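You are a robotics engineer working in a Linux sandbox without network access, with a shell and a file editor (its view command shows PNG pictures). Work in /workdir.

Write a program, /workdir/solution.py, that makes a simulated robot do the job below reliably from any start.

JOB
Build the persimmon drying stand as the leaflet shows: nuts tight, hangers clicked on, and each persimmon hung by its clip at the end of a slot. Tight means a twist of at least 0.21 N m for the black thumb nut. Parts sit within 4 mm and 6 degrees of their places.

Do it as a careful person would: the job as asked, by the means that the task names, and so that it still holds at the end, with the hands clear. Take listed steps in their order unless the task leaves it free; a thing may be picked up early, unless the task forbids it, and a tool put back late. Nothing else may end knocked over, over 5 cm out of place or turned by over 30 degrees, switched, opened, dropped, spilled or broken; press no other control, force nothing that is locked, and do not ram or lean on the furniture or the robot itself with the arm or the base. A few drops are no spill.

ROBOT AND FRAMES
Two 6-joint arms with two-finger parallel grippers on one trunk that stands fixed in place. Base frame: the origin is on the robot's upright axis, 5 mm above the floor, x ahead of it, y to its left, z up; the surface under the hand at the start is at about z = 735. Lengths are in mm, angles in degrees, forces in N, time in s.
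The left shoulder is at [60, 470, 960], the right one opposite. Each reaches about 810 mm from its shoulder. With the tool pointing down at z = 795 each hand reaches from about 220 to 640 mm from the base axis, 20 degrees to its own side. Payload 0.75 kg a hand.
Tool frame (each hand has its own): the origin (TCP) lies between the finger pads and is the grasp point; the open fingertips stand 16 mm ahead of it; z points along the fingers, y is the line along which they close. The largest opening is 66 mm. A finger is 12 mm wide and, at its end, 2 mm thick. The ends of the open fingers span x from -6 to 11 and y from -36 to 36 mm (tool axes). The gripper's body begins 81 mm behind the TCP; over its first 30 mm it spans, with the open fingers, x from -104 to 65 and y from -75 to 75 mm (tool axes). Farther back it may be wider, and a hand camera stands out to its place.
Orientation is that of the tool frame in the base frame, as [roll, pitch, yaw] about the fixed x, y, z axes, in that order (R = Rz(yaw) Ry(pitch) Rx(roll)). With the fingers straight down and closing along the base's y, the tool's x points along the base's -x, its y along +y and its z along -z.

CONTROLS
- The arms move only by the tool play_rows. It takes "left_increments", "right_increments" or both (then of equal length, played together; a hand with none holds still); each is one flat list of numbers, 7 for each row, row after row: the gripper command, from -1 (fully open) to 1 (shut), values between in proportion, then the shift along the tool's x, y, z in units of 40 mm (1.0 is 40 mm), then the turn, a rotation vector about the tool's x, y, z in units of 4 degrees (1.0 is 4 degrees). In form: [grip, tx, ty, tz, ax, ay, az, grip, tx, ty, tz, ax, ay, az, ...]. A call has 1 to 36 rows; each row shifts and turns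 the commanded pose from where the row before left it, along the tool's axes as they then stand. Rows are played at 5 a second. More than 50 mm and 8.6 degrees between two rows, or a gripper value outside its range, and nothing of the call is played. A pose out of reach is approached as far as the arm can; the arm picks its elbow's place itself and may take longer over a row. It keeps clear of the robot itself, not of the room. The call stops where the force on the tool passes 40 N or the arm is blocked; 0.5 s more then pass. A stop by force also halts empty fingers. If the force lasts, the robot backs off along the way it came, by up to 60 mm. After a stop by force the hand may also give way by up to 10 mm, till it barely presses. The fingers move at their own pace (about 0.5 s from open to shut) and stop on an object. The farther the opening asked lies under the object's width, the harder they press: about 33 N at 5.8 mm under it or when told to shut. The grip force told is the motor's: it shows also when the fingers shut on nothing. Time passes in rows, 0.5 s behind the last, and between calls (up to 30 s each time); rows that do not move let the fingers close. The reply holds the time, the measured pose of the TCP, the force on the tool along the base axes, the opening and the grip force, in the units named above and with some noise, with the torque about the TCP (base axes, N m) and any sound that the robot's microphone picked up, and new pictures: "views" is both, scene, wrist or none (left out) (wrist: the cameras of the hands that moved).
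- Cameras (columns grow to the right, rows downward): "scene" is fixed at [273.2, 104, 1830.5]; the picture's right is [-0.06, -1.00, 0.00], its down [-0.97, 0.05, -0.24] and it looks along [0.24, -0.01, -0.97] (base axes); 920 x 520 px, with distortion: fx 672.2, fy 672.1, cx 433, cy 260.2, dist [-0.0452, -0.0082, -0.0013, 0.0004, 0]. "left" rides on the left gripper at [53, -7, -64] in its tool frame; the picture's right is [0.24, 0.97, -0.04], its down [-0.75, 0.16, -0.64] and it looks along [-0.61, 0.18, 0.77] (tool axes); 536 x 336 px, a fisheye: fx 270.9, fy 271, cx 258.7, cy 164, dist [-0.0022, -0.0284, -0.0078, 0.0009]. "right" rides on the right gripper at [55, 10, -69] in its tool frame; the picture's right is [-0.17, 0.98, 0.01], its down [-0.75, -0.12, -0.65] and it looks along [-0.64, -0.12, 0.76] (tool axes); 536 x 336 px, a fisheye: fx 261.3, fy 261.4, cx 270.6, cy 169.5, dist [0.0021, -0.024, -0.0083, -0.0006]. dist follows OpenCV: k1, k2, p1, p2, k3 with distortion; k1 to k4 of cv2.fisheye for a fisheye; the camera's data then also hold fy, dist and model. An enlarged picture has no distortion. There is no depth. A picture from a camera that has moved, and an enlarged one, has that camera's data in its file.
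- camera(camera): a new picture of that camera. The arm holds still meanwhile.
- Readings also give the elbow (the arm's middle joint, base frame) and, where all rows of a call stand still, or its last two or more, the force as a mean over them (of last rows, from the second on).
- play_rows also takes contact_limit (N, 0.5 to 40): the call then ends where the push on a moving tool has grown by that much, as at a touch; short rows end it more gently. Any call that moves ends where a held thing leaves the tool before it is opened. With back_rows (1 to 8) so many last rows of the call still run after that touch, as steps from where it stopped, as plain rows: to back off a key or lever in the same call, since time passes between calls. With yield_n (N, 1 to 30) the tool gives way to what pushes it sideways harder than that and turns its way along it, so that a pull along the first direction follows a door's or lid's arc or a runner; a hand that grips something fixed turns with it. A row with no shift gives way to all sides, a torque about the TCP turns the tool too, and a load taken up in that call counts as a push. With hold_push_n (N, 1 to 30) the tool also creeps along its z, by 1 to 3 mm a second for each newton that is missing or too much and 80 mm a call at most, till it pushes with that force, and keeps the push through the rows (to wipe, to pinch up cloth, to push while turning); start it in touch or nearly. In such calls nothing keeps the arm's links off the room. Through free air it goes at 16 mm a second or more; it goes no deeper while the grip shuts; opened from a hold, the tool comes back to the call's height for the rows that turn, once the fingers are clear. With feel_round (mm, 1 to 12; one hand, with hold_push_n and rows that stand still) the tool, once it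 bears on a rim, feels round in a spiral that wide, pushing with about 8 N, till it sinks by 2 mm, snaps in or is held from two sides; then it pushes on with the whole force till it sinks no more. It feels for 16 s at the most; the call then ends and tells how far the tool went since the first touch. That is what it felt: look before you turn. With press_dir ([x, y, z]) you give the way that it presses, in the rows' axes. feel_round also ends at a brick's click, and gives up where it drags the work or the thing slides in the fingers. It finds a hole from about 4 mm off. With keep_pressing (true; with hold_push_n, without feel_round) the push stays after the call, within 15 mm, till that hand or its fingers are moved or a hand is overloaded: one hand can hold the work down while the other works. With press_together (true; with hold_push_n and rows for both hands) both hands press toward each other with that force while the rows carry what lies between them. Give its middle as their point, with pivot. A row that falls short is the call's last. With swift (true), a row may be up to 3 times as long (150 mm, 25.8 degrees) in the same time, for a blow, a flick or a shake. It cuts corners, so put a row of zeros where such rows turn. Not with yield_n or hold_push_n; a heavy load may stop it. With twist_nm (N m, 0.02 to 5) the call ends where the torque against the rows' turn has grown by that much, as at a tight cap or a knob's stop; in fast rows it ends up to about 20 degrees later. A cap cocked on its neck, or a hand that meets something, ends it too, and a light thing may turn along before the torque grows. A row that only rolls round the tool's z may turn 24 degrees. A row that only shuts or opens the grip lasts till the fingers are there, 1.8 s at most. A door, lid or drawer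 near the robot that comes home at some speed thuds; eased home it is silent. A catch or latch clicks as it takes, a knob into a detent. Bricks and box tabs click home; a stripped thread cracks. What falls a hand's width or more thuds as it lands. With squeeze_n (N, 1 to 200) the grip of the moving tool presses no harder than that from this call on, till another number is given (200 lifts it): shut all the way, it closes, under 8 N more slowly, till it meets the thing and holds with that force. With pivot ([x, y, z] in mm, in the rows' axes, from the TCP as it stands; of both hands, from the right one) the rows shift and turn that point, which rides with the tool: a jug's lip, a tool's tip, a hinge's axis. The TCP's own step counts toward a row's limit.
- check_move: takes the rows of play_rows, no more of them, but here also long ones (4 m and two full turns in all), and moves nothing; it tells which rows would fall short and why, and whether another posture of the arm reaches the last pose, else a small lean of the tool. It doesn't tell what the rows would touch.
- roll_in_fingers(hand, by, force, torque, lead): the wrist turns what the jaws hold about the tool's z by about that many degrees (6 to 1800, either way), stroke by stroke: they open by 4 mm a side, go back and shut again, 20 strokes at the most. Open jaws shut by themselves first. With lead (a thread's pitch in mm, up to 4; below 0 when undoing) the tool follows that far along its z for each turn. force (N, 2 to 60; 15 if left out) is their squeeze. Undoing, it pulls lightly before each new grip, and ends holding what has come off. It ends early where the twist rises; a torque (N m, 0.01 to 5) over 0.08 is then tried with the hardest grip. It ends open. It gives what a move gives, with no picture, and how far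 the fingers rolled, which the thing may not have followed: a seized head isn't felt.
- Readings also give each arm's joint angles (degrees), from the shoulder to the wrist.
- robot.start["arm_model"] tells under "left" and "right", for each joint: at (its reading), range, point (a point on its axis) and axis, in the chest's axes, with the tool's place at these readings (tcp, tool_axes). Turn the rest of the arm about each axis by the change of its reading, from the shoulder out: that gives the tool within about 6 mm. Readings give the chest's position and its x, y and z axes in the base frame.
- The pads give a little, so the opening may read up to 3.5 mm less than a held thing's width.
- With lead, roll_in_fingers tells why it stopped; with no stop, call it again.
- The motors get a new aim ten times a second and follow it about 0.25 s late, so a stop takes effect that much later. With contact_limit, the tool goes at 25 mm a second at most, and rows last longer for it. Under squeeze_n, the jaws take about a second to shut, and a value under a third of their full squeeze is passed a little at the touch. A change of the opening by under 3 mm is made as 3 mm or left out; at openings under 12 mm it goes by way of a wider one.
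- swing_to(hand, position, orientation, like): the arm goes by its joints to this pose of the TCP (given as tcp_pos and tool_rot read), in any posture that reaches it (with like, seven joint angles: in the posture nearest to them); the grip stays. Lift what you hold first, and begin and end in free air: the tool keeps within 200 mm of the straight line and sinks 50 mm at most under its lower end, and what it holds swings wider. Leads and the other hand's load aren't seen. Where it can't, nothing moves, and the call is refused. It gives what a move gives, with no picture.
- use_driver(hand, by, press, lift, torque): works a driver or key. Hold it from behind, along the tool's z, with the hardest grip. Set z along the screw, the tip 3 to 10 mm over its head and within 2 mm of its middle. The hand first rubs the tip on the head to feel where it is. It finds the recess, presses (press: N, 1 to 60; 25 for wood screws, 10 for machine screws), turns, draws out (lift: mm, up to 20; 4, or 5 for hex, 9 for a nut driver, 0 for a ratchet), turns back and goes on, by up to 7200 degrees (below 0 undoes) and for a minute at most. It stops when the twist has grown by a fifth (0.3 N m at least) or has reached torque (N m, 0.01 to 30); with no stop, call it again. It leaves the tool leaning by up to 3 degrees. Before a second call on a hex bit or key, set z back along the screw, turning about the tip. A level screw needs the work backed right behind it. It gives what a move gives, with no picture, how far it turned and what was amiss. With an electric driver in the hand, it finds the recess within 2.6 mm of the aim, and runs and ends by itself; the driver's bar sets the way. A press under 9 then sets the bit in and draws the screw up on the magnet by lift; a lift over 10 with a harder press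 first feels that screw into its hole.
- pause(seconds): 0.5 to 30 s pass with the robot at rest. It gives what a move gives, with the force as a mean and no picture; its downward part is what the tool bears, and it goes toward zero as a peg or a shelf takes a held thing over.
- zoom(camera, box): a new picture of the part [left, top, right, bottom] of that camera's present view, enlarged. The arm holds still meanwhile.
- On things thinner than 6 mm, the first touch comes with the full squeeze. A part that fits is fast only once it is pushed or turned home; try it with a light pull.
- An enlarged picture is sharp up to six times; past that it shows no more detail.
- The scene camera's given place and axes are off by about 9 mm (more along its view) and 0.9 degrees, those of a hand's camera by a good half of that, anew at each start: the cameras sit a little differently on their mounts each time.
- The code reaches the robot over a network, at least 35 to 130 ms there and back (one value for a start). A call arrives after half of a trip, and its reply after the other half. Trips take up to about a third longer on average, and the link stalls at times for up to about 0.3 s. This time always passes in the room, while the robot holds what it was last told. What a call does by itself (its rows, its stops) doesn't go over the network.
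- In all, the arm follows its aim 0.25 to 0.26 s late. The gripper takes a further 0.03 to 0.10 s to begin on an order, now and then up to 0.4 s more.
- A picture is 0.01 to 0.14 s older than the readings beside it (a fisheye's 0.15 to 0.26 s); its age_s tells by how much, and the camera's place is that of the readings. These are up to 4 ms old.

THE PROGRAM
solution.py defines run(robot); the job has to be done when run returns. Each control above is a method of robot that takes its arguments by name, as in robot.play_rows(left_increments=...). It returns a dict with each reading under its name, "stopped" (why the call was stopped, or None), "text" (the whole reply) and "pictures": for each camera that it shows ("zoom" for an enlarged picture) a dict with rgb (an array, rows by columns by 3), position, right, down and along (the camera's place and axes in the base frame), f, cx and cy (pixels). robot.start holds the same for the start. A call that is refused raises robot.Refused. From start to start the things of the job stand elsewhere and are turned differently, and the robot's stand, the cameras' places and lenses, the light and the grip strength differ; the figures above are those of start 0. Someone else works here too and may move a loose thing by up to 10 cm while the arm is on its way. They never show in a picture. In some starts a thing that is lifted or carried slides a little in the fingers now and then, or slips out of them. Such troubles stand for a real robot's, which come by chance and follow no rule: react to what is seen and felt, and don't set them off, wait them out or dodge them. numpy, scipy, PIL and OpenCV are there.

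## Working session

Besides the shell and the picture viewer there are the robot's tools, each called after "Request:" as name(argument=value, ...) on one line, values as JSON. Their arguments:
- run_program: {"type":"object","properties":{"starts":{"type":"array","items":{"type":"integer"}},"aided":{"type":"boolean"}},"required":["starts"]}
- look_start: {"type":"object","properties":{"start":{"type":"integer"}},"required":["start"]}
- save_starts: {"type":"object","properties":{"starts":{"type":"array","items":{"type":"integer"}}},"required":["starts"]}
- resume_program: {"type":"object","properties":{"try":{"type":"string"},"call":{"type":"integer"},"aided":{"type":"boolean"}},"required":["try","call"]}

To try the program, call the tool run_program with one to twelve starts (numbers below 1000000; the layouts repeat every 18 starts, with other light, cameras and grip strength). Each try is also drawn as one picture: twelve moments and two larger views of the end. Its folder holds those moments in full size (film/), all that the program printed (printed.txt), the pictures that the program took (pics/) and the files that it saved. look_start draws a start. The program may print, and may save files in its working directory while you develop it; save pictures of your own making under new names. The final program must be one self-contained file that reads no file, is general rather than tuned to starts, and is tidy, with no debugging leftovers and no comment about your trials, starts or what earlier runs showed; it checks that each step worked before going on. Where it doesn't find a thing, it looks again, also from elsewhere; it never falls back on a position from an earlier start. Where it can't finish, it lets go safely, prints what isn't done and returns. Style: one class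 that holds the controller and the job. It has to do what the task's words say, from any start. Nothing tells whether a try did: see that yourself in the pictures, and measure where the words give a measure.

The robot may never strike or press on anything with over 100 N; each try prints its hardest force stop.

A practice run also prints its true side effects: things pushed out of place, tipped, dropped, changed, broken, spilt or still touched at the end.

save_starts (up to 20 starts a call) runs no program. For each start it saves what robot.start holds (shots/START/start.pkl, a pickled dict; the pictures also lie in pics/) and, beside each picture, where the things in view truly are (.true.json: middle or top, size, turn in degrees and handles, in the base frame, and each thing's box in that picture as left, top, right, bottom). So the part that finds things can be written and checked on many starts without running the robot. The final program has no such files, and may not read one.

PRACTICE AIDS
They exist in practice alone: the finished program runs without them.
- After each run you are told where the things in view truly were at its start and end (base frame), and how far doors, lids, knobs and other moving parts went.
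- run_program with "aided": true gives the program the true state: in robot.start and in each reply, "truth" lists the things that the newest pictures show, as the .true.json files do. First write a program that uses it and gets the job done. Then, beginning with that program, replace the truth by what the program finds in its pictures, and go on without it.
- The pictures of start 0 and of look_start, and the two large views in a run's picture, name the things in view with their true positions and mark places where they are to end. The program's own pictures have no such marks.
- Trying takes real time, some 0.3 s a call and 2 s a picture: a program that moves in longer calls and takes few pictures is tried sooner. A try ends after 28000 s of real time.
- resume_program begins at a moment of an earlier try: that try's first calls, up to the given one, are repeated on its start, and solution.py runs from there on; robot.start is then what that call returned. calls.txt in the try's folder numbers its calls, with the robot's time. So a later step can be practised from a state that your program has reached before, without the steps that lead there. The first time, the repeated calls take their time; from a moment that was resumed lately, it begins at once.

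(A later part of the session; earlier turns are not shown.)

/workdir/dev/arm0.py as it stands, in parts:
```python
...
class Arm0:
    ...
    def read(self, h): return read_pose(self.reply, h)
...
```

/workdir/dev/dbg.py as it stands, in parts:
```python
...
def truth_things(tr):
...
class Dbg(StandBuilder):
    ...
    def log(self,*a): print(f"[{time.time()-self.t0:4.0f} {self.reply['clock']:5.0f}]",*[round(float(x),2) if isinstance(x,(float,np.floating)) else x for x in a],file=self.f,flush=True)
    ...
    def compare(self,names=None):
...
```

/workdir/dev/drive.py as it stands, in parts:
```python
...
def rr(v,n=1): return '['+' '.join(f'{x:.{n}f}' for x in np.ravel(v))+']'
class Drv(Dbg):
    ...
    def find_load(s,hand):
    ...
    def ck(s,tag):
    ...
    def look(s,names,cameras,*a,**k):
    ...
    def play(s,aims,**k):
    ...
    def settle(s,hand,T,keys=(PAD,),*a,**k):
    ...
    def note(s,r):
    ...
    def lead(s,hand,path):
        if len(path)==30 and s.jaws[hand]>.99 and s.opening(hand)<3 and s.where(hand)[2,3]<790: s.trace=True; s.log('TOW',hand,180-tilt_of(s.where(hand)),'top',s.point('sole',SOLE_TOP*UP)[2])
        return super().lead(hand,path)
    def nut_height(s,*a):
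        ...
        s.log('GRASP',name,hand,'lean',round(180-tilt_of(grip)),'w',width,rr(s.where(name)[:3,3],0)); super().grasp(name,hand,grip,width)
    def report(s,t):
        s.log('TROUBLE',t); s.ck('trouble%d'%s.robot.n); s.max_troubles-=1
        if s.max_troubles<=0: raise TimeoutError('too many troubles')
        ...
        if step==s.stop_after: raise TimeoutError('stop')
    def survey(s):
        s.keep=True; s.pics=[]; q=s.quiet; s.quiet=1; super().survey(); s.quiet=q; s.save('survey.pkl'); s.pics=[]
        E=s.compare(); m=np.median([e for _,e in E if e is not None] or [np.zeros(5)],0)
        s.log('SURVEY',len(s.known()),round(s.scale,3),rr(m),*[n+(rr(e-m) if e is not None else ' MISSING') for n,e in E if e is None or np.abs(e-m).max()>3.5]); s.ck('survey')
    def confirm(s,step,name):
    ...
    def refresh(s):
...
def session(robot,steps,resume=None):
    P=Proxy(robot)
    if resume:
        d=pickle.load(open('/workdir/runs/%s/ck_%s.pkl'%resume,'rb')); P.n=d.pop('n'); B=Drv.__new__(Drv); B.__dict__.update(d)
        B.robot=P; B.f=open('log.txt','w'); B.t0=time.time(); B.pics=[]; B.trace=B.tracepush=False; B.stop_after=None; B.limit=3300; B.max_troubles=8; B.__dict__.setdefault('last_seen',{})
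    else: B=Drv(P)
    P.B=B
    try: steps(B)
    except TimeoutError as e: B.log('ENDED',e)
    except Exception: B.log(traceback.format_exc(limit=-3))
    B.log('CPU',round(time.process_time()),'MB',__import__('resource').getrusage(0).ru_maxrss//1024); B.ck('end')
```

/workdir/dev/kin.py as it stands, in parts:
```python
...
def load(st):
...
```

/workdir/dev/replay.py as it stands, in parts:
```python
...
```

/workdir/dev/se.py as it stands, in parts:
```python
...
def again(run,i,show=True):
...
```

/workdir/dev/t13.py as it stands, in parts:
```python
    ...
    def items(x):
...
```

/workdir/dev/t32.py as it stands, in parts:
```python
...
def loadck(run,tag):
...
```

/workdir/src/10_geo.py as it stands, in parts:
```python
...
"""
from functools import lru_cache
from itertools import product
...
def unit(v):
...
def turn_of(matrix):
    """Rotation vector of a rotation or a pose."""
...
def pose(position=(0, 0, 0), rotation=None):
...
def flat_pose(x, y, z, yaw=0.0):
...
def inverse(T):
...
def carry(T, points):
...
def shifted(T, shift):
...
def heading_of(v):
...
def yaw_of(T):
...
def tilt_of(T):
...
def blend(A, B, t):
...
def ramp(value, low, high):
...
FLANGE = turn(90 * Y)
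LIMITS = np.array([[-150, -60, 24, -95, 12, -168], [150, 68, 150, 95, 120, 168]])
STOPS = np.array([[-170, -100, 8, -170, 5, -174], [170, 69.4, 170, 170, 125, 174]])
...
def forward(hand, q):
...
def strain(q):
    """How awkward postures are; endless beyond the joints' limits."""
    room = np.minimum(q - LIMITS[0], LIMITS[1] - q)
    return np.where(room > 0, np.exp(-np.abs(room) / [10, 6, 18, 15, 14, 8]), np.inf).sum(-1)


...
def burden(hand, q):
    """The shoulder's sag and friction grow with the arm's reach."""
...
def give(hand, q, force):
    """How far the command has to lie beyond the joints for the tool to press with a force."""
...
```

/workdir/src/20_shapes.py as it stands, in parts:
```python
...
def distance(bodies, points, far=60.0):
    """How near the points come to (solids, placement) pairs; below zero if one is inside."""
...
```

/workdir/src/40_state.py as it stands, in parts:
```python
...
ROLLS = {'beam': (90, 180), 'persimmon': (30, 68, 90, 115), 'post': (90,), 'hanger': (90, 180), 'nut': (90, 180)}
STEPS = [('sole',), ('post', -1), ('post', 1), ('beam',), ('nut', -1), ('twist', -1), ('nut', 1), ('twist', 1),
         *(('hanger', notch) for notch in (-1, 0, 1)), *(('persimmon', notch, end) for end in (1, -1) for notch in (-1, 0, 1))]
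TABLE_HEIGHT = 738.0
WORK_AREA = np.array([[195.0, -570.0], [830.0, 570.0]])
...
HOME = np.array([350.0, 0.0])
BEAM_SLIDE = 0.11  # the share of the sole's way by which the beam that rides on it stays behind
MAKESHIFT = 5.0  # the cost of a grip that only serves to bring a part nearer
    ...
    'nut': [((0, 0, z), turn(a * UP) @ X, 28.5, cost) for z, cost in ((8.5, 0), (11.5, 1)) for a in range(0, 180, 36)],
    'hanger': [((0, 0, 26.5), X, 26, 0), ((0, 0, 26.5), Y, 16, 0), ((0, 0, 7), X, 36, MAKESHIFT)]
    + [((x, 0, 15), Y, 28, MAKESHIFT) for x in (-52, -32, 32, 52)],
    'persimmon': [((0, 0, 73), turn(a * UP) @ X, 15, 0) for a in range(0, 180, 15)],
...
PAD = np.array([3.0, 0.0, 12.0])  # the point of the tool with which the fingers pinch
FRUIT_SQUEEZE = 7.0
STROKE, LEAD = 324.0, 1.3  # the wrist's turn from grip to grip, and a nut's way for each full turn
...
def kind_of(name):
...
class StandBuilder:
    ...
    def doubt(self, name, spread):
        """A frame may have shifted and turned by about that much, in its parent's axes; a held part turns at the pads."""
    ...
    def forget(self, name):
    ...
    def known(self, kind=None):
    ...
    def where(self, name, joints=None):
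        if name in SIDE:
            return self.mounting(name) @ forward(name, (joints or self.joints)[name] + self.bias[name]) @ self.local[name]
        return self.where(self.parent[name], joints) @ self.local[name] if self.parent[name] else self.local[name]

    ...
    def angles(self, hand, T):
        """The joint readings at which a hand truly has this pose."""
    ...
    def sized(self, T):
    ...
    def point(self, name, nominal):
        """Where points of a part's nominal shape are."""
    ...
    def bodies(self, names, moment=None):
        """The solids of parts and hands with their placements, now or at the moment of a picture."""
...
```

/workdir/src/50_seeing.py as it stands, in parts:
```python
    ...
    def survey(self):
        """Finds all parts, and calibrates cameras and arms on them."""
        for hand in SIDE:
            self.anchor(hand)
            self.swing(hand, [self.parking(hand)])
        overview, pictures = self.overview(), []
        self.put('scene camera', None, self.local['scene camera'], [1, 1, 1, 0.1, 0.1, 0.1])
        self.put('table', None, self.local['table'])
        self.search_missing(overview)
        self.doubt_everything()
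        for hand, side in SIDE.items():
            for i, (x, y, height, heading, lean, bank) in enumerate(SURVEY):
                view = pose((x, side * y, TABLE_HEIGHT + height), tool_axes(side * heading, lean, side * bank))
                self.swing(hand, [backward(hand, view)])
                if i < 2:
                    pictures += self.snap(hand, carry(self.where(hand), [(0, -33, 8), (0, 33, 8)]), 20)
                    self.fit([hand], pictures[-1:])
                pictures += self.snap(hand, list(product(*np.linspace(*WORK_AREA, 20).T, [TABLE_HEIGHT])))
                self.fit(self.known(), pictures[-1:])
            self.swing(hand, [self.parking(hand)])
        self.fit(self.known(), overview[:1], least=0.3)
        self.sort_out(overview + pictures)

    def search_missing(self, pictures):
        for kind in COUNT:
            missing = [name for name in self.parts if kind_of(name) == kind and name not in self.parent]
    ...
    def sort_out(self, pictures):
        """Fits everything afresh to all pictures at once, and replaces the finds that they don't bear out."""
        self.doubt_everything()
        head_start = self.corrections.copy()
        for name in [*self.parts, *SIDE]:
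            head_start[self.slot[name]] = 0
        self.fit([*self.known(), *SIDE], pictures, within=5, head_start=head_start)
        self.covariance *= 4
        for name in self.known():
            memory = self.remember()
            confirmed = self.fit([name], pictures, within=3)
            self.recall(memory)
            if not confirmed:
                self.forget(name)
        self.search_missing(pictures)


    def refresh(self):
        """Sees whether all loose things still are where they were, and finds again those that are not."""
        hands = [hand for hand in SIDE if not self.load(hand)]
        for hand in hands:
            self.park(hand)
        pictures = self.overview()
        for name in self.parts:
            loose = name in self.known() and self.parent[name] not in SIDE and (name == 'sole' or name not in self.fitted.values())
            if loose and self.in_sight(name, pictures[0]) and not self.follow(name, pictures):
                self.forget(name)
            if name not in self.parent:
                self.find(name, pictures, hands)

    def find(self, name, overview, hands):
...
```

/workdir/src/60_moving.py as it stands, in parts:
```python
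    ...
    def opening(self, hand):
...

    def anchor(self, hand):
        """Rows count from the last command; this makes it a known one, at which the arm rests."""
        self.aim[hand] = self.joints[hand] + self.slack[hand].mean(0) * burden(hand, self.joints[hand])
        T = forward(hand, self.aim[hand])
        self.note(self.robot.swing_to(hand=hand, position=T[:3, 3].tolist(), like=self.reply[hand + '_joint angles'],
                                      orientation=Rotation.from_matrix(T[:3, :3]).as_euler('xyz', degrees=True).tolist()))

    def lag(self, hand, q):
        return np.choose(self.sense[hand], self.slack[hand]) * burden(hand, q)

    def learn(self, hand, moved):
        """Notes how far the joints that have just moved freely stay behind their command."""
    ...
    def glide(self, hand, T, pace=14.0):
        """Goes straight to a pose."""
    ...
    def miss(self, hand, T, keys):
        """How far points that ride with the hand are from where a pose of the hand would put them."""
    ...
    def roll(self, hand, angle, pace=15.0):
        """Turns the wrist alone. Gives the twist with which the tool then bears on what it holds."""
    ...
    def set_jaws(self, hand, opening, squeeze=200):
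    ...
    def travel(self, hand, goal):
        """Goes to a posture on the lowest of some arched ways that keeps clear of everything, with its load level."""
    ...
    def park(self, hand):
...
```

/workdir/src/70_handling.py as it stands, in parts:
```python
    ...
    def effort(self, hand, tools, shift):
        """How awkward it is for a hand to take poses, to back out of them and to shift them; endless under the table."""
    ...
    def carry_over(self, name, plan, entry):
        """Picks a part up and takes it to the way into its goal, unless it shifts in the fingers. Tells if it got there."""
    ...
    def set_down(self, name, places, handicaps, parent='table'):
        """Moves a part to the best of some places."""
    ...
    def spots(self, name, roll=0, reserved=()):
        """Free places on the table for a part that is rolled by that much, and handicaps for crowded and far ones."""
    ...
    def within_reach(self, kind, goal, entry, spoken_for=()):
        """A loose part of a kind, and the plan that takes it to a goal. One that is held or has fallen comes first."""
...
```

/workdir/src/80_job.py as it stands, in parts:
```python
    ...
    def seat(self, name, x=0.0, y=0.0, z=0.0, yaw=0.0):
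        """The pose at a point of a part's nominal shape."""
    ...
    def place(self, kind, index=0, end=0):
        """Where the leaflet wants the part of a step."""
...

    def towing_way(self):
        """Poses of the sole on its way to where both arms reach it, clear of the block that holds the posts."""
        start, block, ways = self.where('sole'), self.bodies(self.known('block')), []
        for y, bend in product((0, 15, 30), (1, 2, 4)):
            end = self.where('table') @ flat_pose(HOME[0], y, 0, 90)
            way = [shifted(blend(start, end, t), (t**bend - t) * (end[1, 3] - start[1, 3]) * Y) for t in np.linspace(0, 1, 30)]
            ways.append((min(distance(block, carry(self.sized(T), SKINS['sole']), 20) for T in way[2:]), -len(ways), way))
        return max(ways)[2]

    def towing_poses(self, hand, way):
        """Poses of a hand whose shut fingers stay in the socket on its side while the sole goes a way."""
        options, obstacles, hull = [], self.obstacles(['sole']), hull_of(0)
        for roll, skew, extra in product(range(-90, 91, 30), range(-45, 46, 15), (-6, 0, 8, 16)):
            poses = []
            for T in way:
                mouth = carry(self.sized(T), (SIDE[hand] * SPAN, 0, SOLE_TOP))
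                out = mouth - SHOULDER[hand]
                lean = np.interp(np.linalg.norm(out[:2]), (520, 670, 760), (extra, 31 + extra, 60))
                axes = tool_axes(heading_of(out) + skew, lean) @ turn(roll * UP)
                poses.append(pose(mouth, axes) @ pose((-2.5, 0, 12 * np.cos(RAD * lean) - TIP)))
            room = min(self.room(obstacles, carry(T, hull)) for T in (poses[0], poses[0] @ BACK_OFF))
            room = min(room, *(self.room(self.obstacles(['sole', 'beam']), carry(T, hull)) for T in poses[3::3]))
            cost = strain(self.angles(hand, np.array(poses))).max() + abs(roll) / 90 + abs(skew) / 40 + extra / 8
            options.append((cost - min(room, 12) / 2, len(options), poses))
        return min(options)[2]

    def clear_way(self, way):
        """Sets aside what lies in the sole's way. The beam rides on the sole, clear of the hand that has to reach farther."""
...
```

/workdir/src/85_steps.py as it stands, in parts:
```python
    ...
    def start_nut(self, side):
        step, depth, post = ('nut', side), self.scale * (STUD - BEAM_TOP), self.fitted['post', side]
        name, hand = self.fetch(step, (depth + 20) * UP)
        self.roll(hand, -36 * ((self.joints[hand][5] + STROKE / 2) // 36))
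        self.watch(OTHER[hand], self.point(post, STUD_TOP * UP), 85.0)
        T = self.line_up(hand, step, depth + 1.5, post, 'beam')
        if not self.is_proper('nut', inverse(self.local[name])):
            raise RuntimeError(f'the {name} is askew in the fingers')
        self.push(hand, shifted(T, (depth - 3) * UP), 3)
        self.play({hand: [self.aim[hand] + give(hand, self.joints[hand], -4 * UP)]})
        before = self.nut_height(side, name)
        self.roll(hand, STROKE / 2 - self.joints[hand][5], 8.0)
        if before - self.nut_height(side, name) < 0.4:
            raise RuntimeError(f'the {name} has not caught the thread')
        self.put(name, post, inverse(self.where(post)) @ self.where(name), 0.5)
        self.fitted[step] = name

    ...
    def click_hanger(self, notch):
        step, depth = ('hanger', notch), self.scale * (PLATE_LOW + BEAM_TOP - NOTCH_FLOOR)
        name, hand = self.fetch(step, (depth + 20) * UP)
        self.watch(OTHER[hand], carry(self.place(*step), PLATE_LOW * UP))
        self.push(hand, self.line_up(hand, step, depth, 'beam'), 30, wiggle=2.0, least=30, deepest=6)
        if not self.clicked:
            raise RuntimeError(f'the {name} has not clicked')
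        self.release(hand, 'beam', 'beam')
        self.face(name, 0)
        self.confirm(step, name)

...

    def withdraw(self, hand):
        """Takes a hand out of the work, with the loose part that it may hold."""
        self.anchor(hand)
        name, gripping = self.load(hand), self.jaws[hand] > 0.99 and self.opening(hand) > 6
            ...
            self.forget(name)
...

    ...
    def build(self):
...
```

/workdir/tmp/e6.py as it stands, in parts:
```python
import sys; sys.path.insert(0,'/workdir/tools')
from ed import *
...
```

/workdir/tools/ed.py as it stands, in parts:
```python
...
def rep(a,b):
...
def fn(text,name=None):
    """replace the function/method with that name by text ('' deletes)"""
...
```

```bash
cd /workdir && cat > tmp/e7.py <<'EOF'
import sys; sys.path.insert(0,'/workdir/tools')
from ed import *
fn('''
    def towing_way(self):
        """Poses of the sole on its way to where both arms reach it, clear of the block that holds the posts."""
        start, block, ways = self.where('sole'), self.bodies(self.known('block')), []
        for y, bend in product((0, 15, 30), (1, 1.5, 2.2)):
            end = self.where('table') @ flat_pose(HOME[0], y, 0, 90)
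            shares = [(1 - (1 - t)**bend, t**bend) for t in np.linspace(0, 1, 40)]
            way = [shifted(blend(start, end, a), (b - a) * (end[1, 3] - start[1, 3]) * Y) for a, b in shares]
            ways.append((min(distance(block, carry(self.sized(T), SKINS['sole']), 20) for T in way[2:]), -len(ways), way))
        return max(ways)[2]
''')
fn('''
    def haul(self, poses):
        """Leads both hands through poses against the sole's drag, pressing a hand down that rises. Tells if they stay in."""
        paths = {hand: self.lead(hand, self.angles(hand, poses[hand]))[1:] for hand in SIDE}
        pulls = {hand: DRAG * unit(np.gradient(poses[hand][:, :3, 3] * (X + Y), axis=0)) for hand in SIDE}
        press, top = {hand: 2 + 7 * ramp(tilt_of(poses[hand][0]), 165, 145) for hand in SIDE}, self.point('sole', SOLE_TOP * UP)[2]
        for rows in np.split(np.arange(len(paths['left'])), range(1, len(paths['left']), 3)):
            self.play({hand: [path[i] + give(hand, path[i], pulls[hand][i] - press[hand] * UP) for i in rows]
                       for hand, path in paths.items()})
            for hand in SIDE:
                press[hand] = np.clip(press[hand] - 0.6 * (self.miss(hand, poses[hand][rows[-1]], PAD)[2] + 1), 0, 16)
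                if carry(self.where(hand), FINGERTIP)[2] > top:
                    return False
        return True

    def tow(self):
        """Draws the sole toward the robot with a hand in each socket."""
        self.clear_way(self.towing_way())
        for hand in SIDE:
            self.set_jaws(hand, 0)
            self.travel(hand, self.angles(hand, self.towing_poses(hand, self.towing_way())[0] @ pose(-75 * UP)))
        self.doubt('sole', 1.5 * ON_TABLE)
        if not self.look(['sole'], [*SIDE, 'scene']):
            raise RuntimeError('the sole is not where it was')
        way = self.towing_way()
        poses = {hand: self.towing_poses(hand, way) for hand in SIDE}
        for hand in SIDE:
            self.glide(hand, poses[hand][0] @ pose(-16 * UP))
            self.settle(hand, poses[hand][0] @ pose(-14 * UP), tolerance=1.5)
            self.glide(hand, poses[hand][0], 6.0)
        hooked = self.haul(poses)
        left, right = (carry(self.where(hand), FINGERTIP) for hand in SIDE)
        self.put('sole', 'table', flat_pose(*(left + right)[:2] / 2, 0, heading_of(left - right)), [8, 6, 0.2, 0.1, 0.1, 3])
        self.play({hand: [self.joints[hand]] * 2 for hand in SIDE})
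        for hand in SIDE:
            self.glide(hand, shifted(self.where(hand), 70 * UP))
        if self.parent['beam'] == 'sole':
            slide = BEAM_SLIDE * (way[0] - self.where('sole'))[:3, 3]
            self.put('beam', 'sole', inverse(self.where('sole')) @ shifted(self.where('beam'), slide), [6, 9, 0.3, 0.1, 0.1, 3])
        if len(self.look(['sole', 'beam'], [*SIDE, 'scene'])) < 2 or not hooked:
            raise RuntimeError('the sole or the beam did not follow the fingers')
''','tow')
rep("options.append((cost - min(room, 12) / 2, len(options), poses))","options.append((cost - min(room, 12) / 2, len(options), np.array(poses)))")
rep("for T in poses[3::3]))","for T in poses[4::4]))")
rep("FRUIT_SQUEEZE = 7.0","FINGERTIP = np.array([3.0, 0.0, TIP])\nFRUIT_SQUEEZE = 7.0")
rep("BEAM_SLIDE = ","DRAG = 9.0  # the pull of each hand with which the sole slides\nBEAM_SLIDE = ")
rep("""        self.play({hand: [self.aim[hand] + give(hand, self.joints[hand], -4 * UP)]})
        before = self.nut_height(side, name)
        self.roll(hand, STROKE / 2 - self.joints[hand][5], 8.0)
""","""        press = give(hand, self.joints[hand], -4 * UP)
        self.play({hand: [self.aim[hand] + press]})
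        before = self.nut_height(side, name)
        self.roll(hand, STROKE / 2 - self.joints[hand][5], 8.0)
        self.play({hand: [self.aim[hand] - 1.5 * press]})
""")
rep("30, wiggle=2.0, least=30, deepest=6)","27, wiggle=2.0, least=27, deepest=6)")
rep("""    'hanger': [((0, 0, 26.5), X, 26, 0), ((0, 0, 26.5), Y, 16, 0), ((0, 0, 7), X, 36, MAKESHIFT)]
    + [((x, 0, 15), Y, 28, MAKESHIFT) for x in (-52, -32, 32, 52)],""","""    'hanger': [((0, 0, 26.5), X, 26, 0), ((0, 0, 26.5), Y, 16, 0), ((0, 0, 7), X, 36, MAKESHIFT)]
    + [((0, y, 28.5), X, 26, MAKESHIFT) for y in (-4, 0, 4)] + [((x, 0, 15), Y, 28, MAKESHIFT) for x in (-52, -32, 32, 52)],""")
EOF
python tmp/e7.py; cd dev; sed -i 's/len(path)==30 and/len(path)==40 and/' drive.py; cat > t62.py <<'EOF'
from t32 import *
C=loadck('038_start15','hanger_0'); n='hanger 2'; print(C.where(n)[:3,3],yaw_of(C.where(n)),C.scale)
def feas(kind,T):
    W=C.ways(kind,T); tools=np.array([w[0] for w in W]); e=C.effort('right',T@tools,LIFT)+np.array([w[2] for w in W])
    return (e.min(),180-tilt_of(tools[e.argmin()]),carry(tools[e.argmin()],PAD)/C.scale)
print(feas('hanger',C.where(n)))
for kind,z in(('hanger',0),('persimmon',0),('nut',0),('post',26),('beam',0)):
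    print(kind,[max([d for d in range(560,830,5) if np.isfinite(feas(kind,C.where('table')@flat_pose(60+d,-470,z,yaw))[0])] or [0]) for yaw in range(0,91,10)],
      [min([d for d in range(100,400,5) if np.isfinite(feas(kind,C.where('table')@flat_pose(60+d,-470,z,yaw))[0])] or [0]) for yaw in (0,45,90)])
EOF
python t62.py
```

```text
[ 737.97 -206.95  733.1 ] 108.6345320266239 0.9214261774994709
(np.float64(inf), np.float64(70.0), array([ 0.  ,  0.  , 26.46]))
hanger [765, 765, 755, 730, 705, 685, 705, 720, 730, 725] [100, 100, 100]
persimmon [745, 750, 750, 745, 750, 750, 745, 750, 750, 745] [100, 100, 100]
nut [710, 720, 715, 715, 715, 715, 715, 715, 715, 715] [100, 100, 100]
post [760, 765, 755, 735, 715, 710, 735, 755, 765, 760] [100, 100, 100]
beam [705, 700, 695, 685, 670, 650, 625, 605, 590, 585] [100, 105, 170]
```

```bash
cd /workdir/dev && cat > t63.py <<'EOF'
from t32 import *
import json,core
st=pickle.load(open('/workdir/shots/15/start.pkl','rb'))
print([(j['range']) for j in st['arm_model']['right']['joints']] if 'joints' in st['arm_model']['right'] else st['arm_model']['right'])
for s in(15,33,51):
    tr=json.load(open(f'/workdir/shots/{s}/pics/000_scene.true.json')); print([(c,y) for k,c,y,t in truth_things(tr if isinstance(tr,list) else tr['things']) if k=='hanger'][-1])
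C=loadck('038_start15','hanger_0'); n='hanger 2'; print(C.bias['right'],C.local['right shoulder'][:3,3],turn_of(C.local['right shoulder']))
T=C.where(n)
for tool,w,c in C.ways('hanger',T):
    p=carry(tool,PAD)/C.scale; G=T@tool
    if p[2]>28 and G[0,2]>.5 and carry(T,p)[0]<T[0,3]-2: print(round(180-tilt_of(G)),C.angles('right',G),C.angles('right',shifted(G,LIFT))[[1,2,4]],C.angles('right',G@BACK_OFF)[[1,2,4]],(carry(G,PALM_CORNERS)[:,2].min()-T[2,3]).round(1))
L=np.vstack([np.loadtxt(f) for f in glob.glob('/workdir/runs/038*/lags.txt')]); print(np.sort(L[:,2])[-5:],np.sort(L[:,5])[:5],np.sort(L[:,3])[:5])
EOF
python t63.py
```

```text
{'at': [54.02, 27.0, 0.0, 63.79, -0.01, 90.18, 54.0], 'range': [[-175.0, 175.0], [-104.0, 70.0], [0.0, 0.0], [2.0, 178.0], [-175.0, 175.0], [-105.0, 126.0], [-175.0, 175.0]], 'point': [[60.0, -470.0, -48.0], [60.0, -470.0, 0.0], [60.0, -470.0, 0.0], [171.2, -316.8, 240.3], [288.7, -155.0, 237.5], [347.4, -74.1, 236.1], [346.4, -75.5, 131.4]], 'axis': [[0.0, 0.0, 1.0], [-0.8093, 0.5874, 0.0], [0.0, 0.0, 0.0], [-0.8093, 0.5874, 0.0], [0.5874, 0.8092, -0.0138], [-0.8093, 0.5874, -0.0001], [-0.0099, -0.0138, -0.9999]], 'slides': [False, False, False, False, False, False, False], 'tcp': [345.5, -76.8, 36.4], 'tool_axes': [[-1.0, 0.0004, 0.0091], [0.0003, 0.9999, -0.0138], [-0.0091, -0.0138, -0.9999]]}
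(array([ 737., -210.,  749.]), 109.0)
(array([ 737., -210.,  749.]), 109.0)
(array([ 737., -210.,  749.]), 109.0)
[-1.02 -0.33  0.14  3.71 -2.32 -3.76] [  54.43 -471.46  961.19] [0.21 0.35 0.  ]
35 [  22.71   81.7    11.12   -6.43   54.54 -172.32] [76.88 13.6  56.88] [60.25 46.54 40.6 ] 39.8
40 [  22.78   71.03   35.04   -7.97   36.33 -170.6 ] [66.71 36.35 39.34] [56.78 56.41 29.26] 27.4
45 [  22.84   67.71   44.46  -10.38   25.3  -168.15] [63.22 45.97 28.28] [54.77 63.83 18.96] 14.9
50 [  22.9    66.01   50.92  -15.91   15.69 -162.61] [61.31 52.71 18.56] [53.81 69.63  9.56] 2.5
55 [  22.95   65.33   55.61  -40.02    7.37 -138.5 ] [60.4  57.74  9.81] [53.71 74.12  6.6 ] -9.8
60 [  23.     65.42   58.97 -148.03    7.72  -30.51] [60.27 61.48  5.94] [54.38 77.47 14.64] -21.7
65 [  23.04   66.16   61.21 -168.74   15.12   -9.83] [60.79 64.13 12.78] [55.73 79.77 23.11] -33.3
70 [  23.07   67.47   62.43 -173.85   22.5    -4.75] [61.88 65.8  20.32] [57.68 81.04 31.27] -44.4
70 [  23.1    66.98   62.13 -173.62   21.78  175.  ] [61.47 65.35 19.52] [57.11 80.79 30.51] -11.2
65 [  23.07   65.86   60.58 -167.86   14.26  169.28] [60.56 63.36 11.87] [55.31 79.25 22.24] -3.2
60 [  23.02   65.32   57.99 -140.96    6.89  142.41] [60.25 60.36  5.51] [54.14 76.68 13.69] 5.0
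55 [ 22.98  65.47  54.21 -32.88   8.35  34.34] [60.61 56.23 10.95] [53.67 73.03  5.94] 13.4
50 [ 22.92  66.45  49.01 -14.57  17.07  16.03] [61.82 50.7  19.97] [53.98 68.21 10.63] 21.9
45 [22.86 68.58 41.78 -9.8  27.04 11.25] [64.15 43.2  30.03] [55.2  62.03 20.26] 30.4
40 [22.79 72.81 30.63 -7.61 38.9   9.01] [68.52 31.93 41.88] [57.54 54.06 30.78] 38.9
35 [22.73 81.35 11.12 -6.34 54.83  7.63] [77.79 11.12 58.39] [61.54 43.25 42.54] 47.3
[68.19 68.29 68.34 68.36 68.86] [23.59 23.68 24.45 24.62 24.71] [28.71 28.82 29.3  31.48 31.98]
```

```bash
cd /workdir && cat > tmp/e8.py <<'EOF'
import sys; sys.path.insert(0,'/workdir/tools')
from ed import *
rep("[[-150, -60, 24, -95, 12, -168], [150, 68, 150, 95, 120, 168]]","[[-150, -60, 24, -95, 7, -168], [150, 68.7, 150, 95, 120, 168]]")
rep("[10, 6, 18, 15, 14, 8]","[10, 6, 18, 15, 17, 8]")
rep("for y in (-4, 0, 4)]","for y in (-5, 0, 5)]")
EOF
python tmp/e8.py; cd dev; python t62.py; grep "CK hanger_0" ../runs/038_start15/log.txt; cat > ../solution.py <<'EOF'
import sys; sys.path.insert(0,'/workdir/dev')
from drive import *
def steps(B):
    B.stop_after=('hanger',1); B.max_troubles=3
    B.build()
def run(robot): session(robot,steps,('038_start15','hanger_0'))
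EOF
```

```text
[ 737.97 -206.95  733.1 ] 108.6345320266239 0.9214261774994709
(np.float64(4.5625904439184435), np.float64(50.0), array([ 0.  ,  0.  , 26.46]))
hanger [770, 770, 755, 735, 710, 685, 710, 725, 735, 735] [100, 100, 100]
persimmon [750, 755, 755, 750, 755, 755, 750, 755, 755, 750] [100, 100, 100]
nut [715, 720, 725, 720, 715, 725, 720, 715, 720, 725] [100, 100, 100]
post [765, 770, 760, 740, 715, 715, 740, 755, 765, 765] [100, 100, 100]
beam [705, 705, 695, 685, 670, 650, 630, 610, 595, 585] [100, 105, 170]
[1148  1135] CK hanger_0 781
```

Request:
resume_program(try="038_start15", call=781, aided=true)

```text
start 15: the program ran to its end; ended at 1191 s after 45 calls; force stops 0; side effects: none; picture: runs/039_start15/film.png
truly, at the start (base frame, mm): drying stand sole middle [591.0, 102.0, 746.0], turned -95.0 degrees; notched beam middle [446.0, 111.0, 744.0], turned -84.0 degrees; stand post middle [543.0, -181.0, 811.0], turned 87.0 degrees; stand post middle [602.0, -184.0, 811.0], turned 87.0 degrees; peeled persimmon middle [319.0, 213.0, 769.0], turned -79.0 degrees; peeled persimmon middle [528.0, 311.0, 769.0], turned -97.0 degrees; peeled persimmon middle [599.0, 300.0, 769.0], turned -102.0 degrees; peeled persimmon middle [306.0, 367.0, 769.0], turned -103.0 degrees; peeled persimmon middle [508.0, 388.0, 769.0], turned -89.0 degrees; peeled persimmon middle [612.0, 443.0, 769.0], turned -104.0 degrees; black thumb nut middle [373.0, -106.0, 741.0], turned -58.0 degrees; black thumb nut middle [433.0, -122.0, 741.0], turned -66.0 degrees; green fruit hanger middle [475.0, -366.0, 749.0], turned -14.0 degrees; green fruit hanger middle [584.0, -354.0, 749.0], turned 32.0 degrees; green fruit hanger middle [737.0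, -210.0, 749.0], turned 19.0 degrees; post block middle [572.0, -183.0, 746.0], turned -93.0 degrees
truly, at the end (base frame, mm): drying stand sole middle [333.0, 7.0, 746.0], turned -102.0 degrees; notched beam middle [333.0, 8.0, 865.0], turned -103.0 degrees; stand post middle [306.0, -114.0, 811.0], turned 78.0 degrees; stand post middle [360.0, 129.0, 811.0], turned 167.0 degrees; peeled persimmon middle [283.0, 263.0, 769.0], turned -42.0 degrees; peeled persimmon middle [429.0, 502.0, 769.0], turned -144.0 degrees; peeled persimmon middle [599.0, 300.0, 769.0], turned -102.0 degrees; peeled persimmon middle [306.0, 367.0, 769.0], turned -103.0 degrees; peeled persimmon middle [508.0, 388.0, 769.0], turned -89.0 degrees; peeled persimmon middle [612.0, 443.0, 769.0], turned -104.0 degrees; black thumb nut middle [360.0, 129.0, 883.0], turned 106.0 degrees; black thumb nut middle [306.0, -114.0, 883.0], turned -93.0 degrees; green fruit hanger middle [318.0, -57.0, 872.0], turned 77.0 degrees; green fruit hanger middle [333.0, 8.0, 872.0], turned 77.0 degrees; green fruit hanger middle [348.0, 72.0, 872.0], turned 77.0 degrees; post block middle [572.0, -183.0, 746.0], turned -93.0 degrees
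```

```bash
cd /workdir && cat > tools/lg <<'EOF'
#!/bin/bash
sed 's/[a-z]* *[0-9]*@[0-9lrs,]*:0.00 /0 /g; s/persimmon/p/g; s/\[ *[0-9]* *\([0-9]*\)\] \([A-Za-z ]\)/|\1 \2/' "$@" | cut -c1-${W:-200}
EOF
chmod +x tools/lg; tools/lg runs/039*/log.txt
```

```text
|1135 GRASP hanger 2 right lean 50 w 23.92 [738 -207 733]
hanger 2@185r:0.81 0 |1145 look hanger 2 d[0.5 -0.2 0.0]0.1 e[1.4 2.9 -1.0 -0.4 0.1]
|1154 settle 8 [3.7 2.5 -3.2] [-0.7 -0.1 -0.5] 0.19
hanger 2@186r:0.87 |1158 look hanger 2 d[-0.2 -0.1 0.5]0.4 e[1.7 3.6 -1.8 -0.4 0.2]
hanger 2@187r:0.85 0 beam@187r:0.85 0 |1171 look hanger 2 d[0.0 -0.0 0.1]0.2 e[0.5 2.4 -1.8 -0.4 -0.5] beam d[-0.0 0.0 -0.0]0.0 e[0.9 1.3 -0.9 0.3 0.2]
hanger 2@188r,189l:0.79 0 beam@188r,189l:0.87 |1173 look hanger 2 d[-0.1 0.1 -0.3]0.4 e[1.0 1.7 -0.7 -0.2 -0.3] beam d[-0.0 0.0 0.0]0.0 e[0.9 1.2 -0.9 0.5 0.2]
hanger 2@190r,191l:0.77 0 beam@190r,191l:0.87 |1173 look hanger 2 d[0.0 0.0 -0.1]0.1 e[1.0 1.5 -0.8 -0.1 -0.2] beam d[0.0 0.0 -0.0]0.0 e[0.8 1.1 -0.9 0.5 0.2]
|1178 creep 4 [-0.0 -0.2 1.2 0.0 -0.2 1.1] 0.19
|1186 REPLY {'heard': 'snap'}
|1187 push 11 0.49 [0.3 0.2 -0.3]
hanger 2@192l,193r,194s:0.86 beam@192l,193r,194s:0.87 |1190 look hanger 2 d[0.4 -0.2 -0.1]0.6 e[0.1 2.0 -1.1 0.5 0.1] beam d[0.0 0.0 0.0]0.0 e[0.7 0.9 -0.9 0.5 0.2]
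|1190 CONFIRM ('hanger', 1) [0.1 0.3 0.2] [-0.0 0.1 -0.0]
|1190 CK hanger_1 826
|1190 ENDED stop
|1190 CPU 4 MB 117
|1190 CK end 826
```

```bash
cd /workdir && cat runs/03[4-9]*/log.txt | grep -o "'heard': '[^']*'" | sort | uniq -c; python - <<'EOF'
import numpy as np,glob
for f in sorted(glob.glob('/workdir/runs/03[48]*/lags.txt')):
    L=np.loadtxt(f)
    for s in(-1,1):
        R=L[L[:,0]==s]; d=np.diff(R[:,1:7]+R[:,7:13],axis=0); R=R[1:]
        only=(np.abs(d[:,:5]).max(1)<.02); big=only&(d[:,5]>60)
        if not big.any(): continue
        k=np.flatnonzero(only&(R[:,18]>.3)&(np.arange(len(R))>np.flatnonzero(big)[0])&(np.arange(len(R))<np.flatnonzero(big)[-1]+150))
        if len(k): print(f.split('/')[3],s,'free',R[big,18],'end',R[k[0]-6:k[0]+6,18])
EOF
```

```text
     30 'heard': 'snap'
      2 'heard': 'thud'
034_start2 -1 free [0.06 0.04 0.04 0.08 0.05 0.08] end [0.   0.04 0.07 0.09 0.08 0.19 0.32 0.34 0.44 0.42 0.35 0.34]
034_start2 1 free [0.05 0.06 0.01 0.08 0.01 0.03] end [ 0.05 -0.07 -0.03  0.03 -0.02 -0.03  0.35  0.37  0.01  0.    0.06  0.02]
034_start5 -1 free [ 0.04  0.07  0.04 -0.02  0.04] end [0.01 0.11 0.02 0.12 0.18 0.09 0.36 0.42 0.4  0.35 0.31 0.02]
034_start5 1 free [0.09 0.08 0.02 0.07 0.02] end [0.04 0.08 0.13 0.16 0.19 0.2  0.31 0.34 0.26 0.19 0.09 0.45]
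034_start6 -1 free [ 0.04 -0.01  0.03  0.02  0.06  0.  ] end [0.04 0.07 0.16 0.09 0.17 0.3  0.39 0.4  0.36 0.32 0.4  0.42]
034_start6 1 free [0.04 0.05 0.06 0.01 0.   0.05] end [0.08 0.04 0.05 0.03 0.14 0.21 0.36 0.38 0.32 0.28 0.3  0.43]
038_start1 -1 free [0.04 0.05 0.04 0.05 0.   0.06 0.02] end [0.07 0.06 0.02 0.05 0.02 0.18 0.32 0.36 0.43 0.36 0.32 0.34]
038_start1 1 free [0.03 0.07 0.06 0.09 0.03 0.03 0.03] end [0.04 0.02 0.12 0.12 0.21 0.19 0.31 0.31 0.36 0.41 0.33 0.29]
038_start11 -1 free [0.03 0.08 0.04 0.04 0.05 0.02] end [ 0.09  0.09  0.07  0.04  0.1   0.04  0.34  0.04 -0.01 -0.03 -0.05 -0.04]
038_start11 1 free [0.   0.02 0.02 0.11 0.08 0.05] end [ 0.14 -0.01  0.08  0.12  0.1   0.28  0.32  0.42  0.37  0.31  0.25  0.45]
038_start13 -1 free [0.   0.01 0.   0.04 0.08 0.08 0.07] end [0.01 0.03 0.01 0.08 0.21 0.19 0.33 0.46 0.36 0.38 0.32 0.02]
038_start13 1 free [0.05 0.08 0.13 0.05 0.02 0.06 0.04] end [-0.03 -0.06 -0.01 -0.01 -0.07  0.27  0.31  0.38  0.32  0.3   0.27  0.46]
038_start14 -1 free [0.05 0.02 0.04 0.04 0.07] end [ 0.07  0.06  0.09  0.08  0.16  0.3   0.37  0.01 -0.02 -0.04  0.03 -0.08]
038_start14 1 free [0.05 0.04 0.04 0.04 0.05] end [ 0.07  0.05  0.1   0.06  0.12  0.21  0.32  0.37  0.03  0.03 -0.02 -0.05]
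038_start15 -1 free [0.05 0.11 0.05 0.04 0.  ] end [0.04 0.1  0.07 0.08 0.08 0.13 0.32 0.36 0.42 0.4  0.27 0.28]
038_start15 1 free [ 0.04 -0.01  0.03  0.02  0.04] end [0.08 0.08 0.22 0.24 0.08 0.27 0.4  0.31 0.26 0.25 0.36 0.41]
038_start17 -1 free [0.07 0.07 0.02 0.03 0.02 0.06] end [-0.01  0.1   0.07  0.1   0.12  0.2   0.41  0.34  0.31  0.36  0.41  0.34]
038_start17 1 free [0.01 0.   0.02 0.04 0.05 0.01] end [0.01 0.03 0.08 0.14 0.12 0.3  0.38 0.34 0.3  0.31 0.47 0.39]
038_start3 -1 free [0.04 0.06 0.08 0.08 0.05 0.05] end [ 0.07  0.1   0.09  0.11  0.19  0.28  0.37  0.07 -0.03 -0.02  0.01 -0.14]
038_start3 1 free [0.06 0.01 0.05 0.04 0.04 0.05] end [0.11 0.14 0.13 0.17 0.28 0.26 0.35 0.36 0.34 0.4  0.38 0.34]
```

```bash
cd /workdir && cat > tmp/e9.py <<'EOF'
import sys; sys.path.insert(0,'/workdir/tools')
from ed import *
fn('','report'); fn('','done')
fn('''
    def attempt(self, action, *arguments):
        """Tells if an action went through, and prints why if it didn't."""
        try:
            action(*arguments)
        except (RuntimeError, LookupError, ValueError, self.robot.Refused) as trouble:
            print(f'{action.__name__}: {trouble}')
            return False
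        return True

    def pending(self):
        return [step for step in STEPS if step not in self.fitted]

    def build(self):
        """Takes the steps in their order, and leaves the hands empty and clear."""
        actions = dict(survey=self.survey, sole=self.lay_out, post=self.set_post, beam=self.mount_beam,
                       nut=self.start_nut, twist=self.tighten_nut, hanger=self.click_hanger,
                       persimmon=self.hang_persimmon, inspection=self.inspect)
        failures = []
        while self.pending() and failures.count(step := self.pending()[0]) < PATIENCE:
            if not self.attempt(actions[step[0]], *step[1:]):
                failures.append(step)
                while not self.attempt(self.recover) and failures.count(step) < PATIENCE:
                    failures.append(step)
        for hand in SIDE:
            if self.load(hand):
                self.attempt(self.put_aside, self.load(hand))
            self.attempt(self.park, hand)
        for step in self.pending():
            print('Not done:', *step)
''')
fn('''
    def put_aside(self, name):
        self.set_down(name, *self.spots(name, 90 * (kind_of(name) == 'post')))

    def recover(self):
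        """Gets the hands clear and the parts known again. A part that a hand cannot get right is set down."""
        self.fumbles += 1
        for hand in SIDE:
            self.withdraw(hand)
        for hand in SIDE:
            if self.load(hand) and (not self.find_load(hand) or self.fumbles > 3):
                self.put_aside(self.load(hand))
        self.refresh()
''','recover')
rep('''    def withdraw(self, hand):''','''    def inspect(self):
        """Looks at the persimmons once more; one that has left its place counts as not hung."""
        for hand in SIDE:
            self.park(hand)
        for step in (step for step in STEPS if step[0] == 'persimmon'):
            name = self.fitted.pop(step)
            self.doubt('sole', ON_TABLE)
            self.doubt(name, [3, 0.3, 0.3, 1, 1, 1])
            if name not in self.look([self.parent[name], name], ['scene'], margin=40):
                self.forget(name)
                raise RuntimeError(f'the {name} no longer hangs in its slot')
            self.confirm(step, name)
        self.fitted['inspection',] = None

    def withdraw(self, hand):''')
rep("""STEPS = [('sole',), ('post', -1), ('post', 1), ('beam',), ('nut', -1), ('twist', -1), ('nut', 1), ('twist', 1),
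         *(('hanger', notch) for notch in (-1, 0, 1)), *(('persimmon', notch, end) for end in (1, -1) for notch in (-1, 0, 1))]
""","""STEPS = [('survey',), ('sole',), ('post', -1), ('post', 1), ('beam',),
         ('nut', -1), ('twist', -1), ('nut', 1), ('twist', 1), ('hanger', -1), ('hanger', 0), ('hanger', 1),
         *(('persimmon', notch, end) for end in (1, -1) for notch in (-1, 0, 1)), ('inspection',)]
PATIENCE = 10  # how often one step may fail
""")
rep("""        self.sort_out(overview + pictures)
""","""        self.sort_out(overview + pictures)
        self.fitted['survey',] = None
        self.refresh()
""")
rep("""        self.search_missing(pictures)


""","""        self.search_missing(pictures)

""")
fn('''
    def anchor(self, hand):
        """Rows count from the last command; this makes it a known one, at which the arm rests."""
        aim = self.joints[hand] + self.slack[hand].mean(0) * burden(hand, self.joints[hand])
        T = forward(hand, aim)
        orientation = Rotation.from_matrix(T[:3, :3]).as_euler('xyz', degrees=True).tolist()
        with suppress(self.robot.Refused):
            self.note(self.robot.swing_to(hand=hand, position=T[:3, 3].tolist(), orientation=orientation,
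                                          like=self.reply[hand + '_joint angles']))
            self.aim[hand] = aim
''')
rep("from functools import lru_cache","from contextlib import suppress\nfrom functools import lru_cache")
rep("""        return self.where(self.parent[name], joints) @ self.local[name] if""","""        if name not in self.parent:
            raise RuntimeError(f'the {name} has not been found')
        return self.where(self.parent[name], joints) @ self.local[name] if""")
EOF
python tmp/e9.py; cd dev; python - <<'EOF'
s=open('drive.py').read()
a=s.index("    def report(s,t):"); b=s.index("    def survey(s):")
s=s[:a]+'''    def attempt(s,action,*a):
        def act():
            try: action(*a)
            except Exception as t:
                if not isinstance(t,TimeoutError):
                    s.log('TROUBLE',action.__name__,t if isinstance(t,RuntimeError) else traceback.format_exc(limit=-2)); s.ck('trouble%d'%s.robot.n); s.max_troubles-=1
                if s.max_troubles<=0: raise TimeoutError('too many troubles')
                raise
        before=set(s.fitted); r=super().attempt(act)
        for step in set(s.fitted)-before:
            s.ck('_'.join(map(str,step)))
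            if step==s.stop_after: raise TimeoutError('stop')
        return r
'''+s[b:]
s=s.replace("; s.ck('survey')","").replace("B.__dict__.setdefault('last_seen',{})","B.__dict__.setdefault('last_seen',{}); B.fitted['survey',]=None")
open('drive.py','w').write(s)
EOF
tail -5 ../src/85_steps.py; grep -E "CK|TROUBLE" ../runs/034_start2/log.txt | tail -12 | cut -c1-150;  grep CK ../runs/038_start13/log.txt | tail -2
```

```text
                break
            self.done(step)
        for hand in SIDE:
            self.park(hand)

[1722  1542] CK persimmon_0_-1 1021
[1732  1560] TROUBLE the persimmon 6 is not where it was
[1732  1560] CK trouble1026 1026
[3761  1751] TROUBLE the persimmon 6 cannot be brought to its place
[3761  1751] CK trouble1064 1064
[5431  1797] TROUBLE the persimmon 6 cannot be brought to its place
[5431  1797] CK trouble1077 1077
[7079  1829] TROUBLE the persimmon 6 cannot be brought to its place
[7079  1829] CK trouble1086 1086
[8707  1862] TROUBLE the persimmon 6 cannot be brought to its place
[8707  1862] CK trouble1095 1095
[8707  1862] CK end 1095
[1685  1592] CK persimmon_1_-1 1120
[1688  1600] CK end 1122Traceback (most recent call last):
  File "/workdir/tmp/e9.py", line 4, in <module>
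    fn('''
    ~~^^^^
        def attempt(self, action, *arguments):
        ^^^^^^^^^^^^^^^^^^^^^^^^^^^^^^^^^^^^^^
    ...<27 lines>...
                print('Not done:', *step)
                ^^^^^^^^^^^^^^^^^^^^^^^^^
    ''')
    ^^^^
  File "/workdir/tools/ed.py", line 21, in fn
    assert n==1,(name,n)
           ^^^^
AssertionError: ('attempt', 0)
```

```bash
cd /workdir && python - <<'EOF'
s=open('tmp/e9.py').read()
s=s.replace("fn('','report'); fn('','done')\n","").replace("""            print('Not done:', *step)
''')""","""            print('Not done:', *step)
''','build')""")
open('tmp/e9.py','w').write(s)
EOF
python tmp/e9.py; tail -5 src/85_steps.py; cat > solution.py <<'EOF'
import sys; sys.path.insert(0,'/workdir/dev')
from drive import *
def steps(B):
    B.max_troubles=4; B.limit=900
    B.recover(); B.build()
def run(robot): session(robot,steps,('034_start2','trouble1026'))
EOF
```

```text
                self.attempt(self.put_aside, self.load(hand))
            self.attempt(self.park, hand)
        for step in self.pending():
            print('Not done:', *step)
```

Request:
resume_program(try="034_start2", call=1026, aided=true)

```text
start 2: the simulator could not run this start; take another
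```

```bash
cd /workdir && tools/lg runs/040*/log.txt | head -70
```

```text
|1572 FIND p 6
|1625 FOUND p 6 [183.1 90.2 759.5] 89.99 [-3.1 4.8 -1.5 0.0 -0.0]
|1625 refreshed
|1625 GRASP p 6 left lean 90 w 14.7 [183 90 759]
```

```bash
cd /workdir; ls -la runs/040*/ | head -30; tail -3 runs/040*/lags.txt; cat runs/040*/printed.txt; free -m; ps aux | grep python | head
```

```text
total 14972
drwxr-xr-x  4 agent agent    4096 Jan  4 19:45 .
drwxr-xr-x 88 agent agent    4096 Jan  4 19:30 ..
drwxr-xr-x  2 agent agent    4096 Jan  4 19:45 .link
-rw-r--r--  1 agent agent    1016 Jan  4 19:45 lags.txt
-rw-r--r--  1 agent agent     198 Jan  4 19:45 log.txt
drwxr-xr-x  2 agent agent    4096 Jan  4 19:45 pics
-rw-r--r--  1 agent agent       0 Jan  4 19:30 printed.txt
-rw-r--r--  1 agent agent 7649087 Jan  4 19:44 se_264.pkl
-rw-r--r--  1 agent agent 7649087 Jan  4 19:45 se_266.pkl
-rw-r--r--  1 agent agent     207 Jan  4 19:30 solution.py
1 -68.93 8.57 97.76 1.36 72.58 -10.04 0.22 -0.13 -0.68 -0.22 0.16 0.31 -3.8 7.6 -3.0 -0.22 -0.12 -0.02
-1 21.74 43.01 74.34 29.79 78.49 -125.48 -0.05 -0.17 -0.1 0.23 -0.07 -0.08 3.3 0.9 3.2 -0.07 0.17 0.14
-1 24.72 14.35 126.93 47.89 46.05 -124.32 0.29 0.11 0.07 0.48 -0.26 -0.24 2.4 0.6 3.9 0.01 0.16 0.1
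               total        used        free      shared  buff/cache   available
Mem:            3984         376        2905          13         945        3608
Swap:              0           0           0
agent    10542  0.0  0.0   4320  2620 ?        S    19:46   0:00 grep python
```

```bash
cd /workdir && cat > dev/sab.py <<'EOF'
"""Practice of the recovery: lets parts fall on purpose on their way."""
from drive import *
import drive
class Sab(Drv):
    armed=False
    def play(s,aims,**k):
        h=list(aims)[0]
        if s.armed and s.load(h) and len(aims[h])>14 and gap(forward(h,aims[h][0]),forward(h,aims[h][-1]))[0]>60:
            s.armed=False; n=int(s.rng.integers(3,len(aims[h])-3)); super().play({h:aims[h][:n]},**k)
            s.log('DROP',s.load(h),rr(s.where(s.load(h))[:3,3],0)); s.set_jaws(h,s.opening(h)+8); s.set_jaws(h,0)
            raise RuntimeError('sabotage')
        super().play(aims,**k)
def drops(B,kinds):
    B.__class__=Sab; B.rng=np.random.default_rng(); B.max_troubles=99; B.quiet=2; lost=[]
    H=SOLE_TOP+POST_TOP
    for kind in kinds:
        side=int(B.rng.choice([-1,1]))
        def bring():
            goal,entry={'post':(B.place('post',side),42*UP),'beam':(B.seat('sole',0,0,H),53*UP),'nut':(B.seat('sole',side*SPAN,0,H+BEAM_TOP),30*UP),
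              'hanger':(B.seat('sole',side*PITCH,0,H+2,90),40*UP),'persimmon':(B.seat('sole',side*PITCH,49,85),np.array([-68,0,30.]))}[kind]
            while True:
                name,plan=B.within_reach(kind,goal,entry,lost); B.armed=want; B.victim=name
                try:
                    if B.carry_over(name,plan,entry): return
                finally: B.armed=False
        for want in (True,False):
            t0=B.reply['clock']; ok=False
            for i in range(6):
                if B.attempt(bring): ok=True; break
                B.attempt(B.recover)
                if want: break
            if not want:
                n=B.victim; B.log('RESULT',kind,ok,i,round(B.reply['clock']-t0),*[rr(e) for _,e in B.compare([n]) if e is not None])
                if not ok: lost+=[m for m in B.known(kind) if tilt_of(B.where(m))>15]
                for h in SIDE:
                    if B.load(h) and not B.attempt(B.put_aside,B.load(h)): B.attempt(B.recover)
EOF
cat > solution.py <<'EOF'
import sys; sys.path.insert(0,'/workdir/dev')
from sab import *
def steps(B):
    B.stop_after=('sole',); B.limit=2400
    try: B.build()
    except TimeoutError: pass
    drops(B,['persimmon','hanger','nut','post','persimmon','hanger','nut','beam'])
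def run(robot): session(robot,steps)
EOF
sed -i 's/TROUBLE|FOUND/TROUBLE|DROP|RESULT|FOUND/' tools/sum
```

```text
(no output)
```

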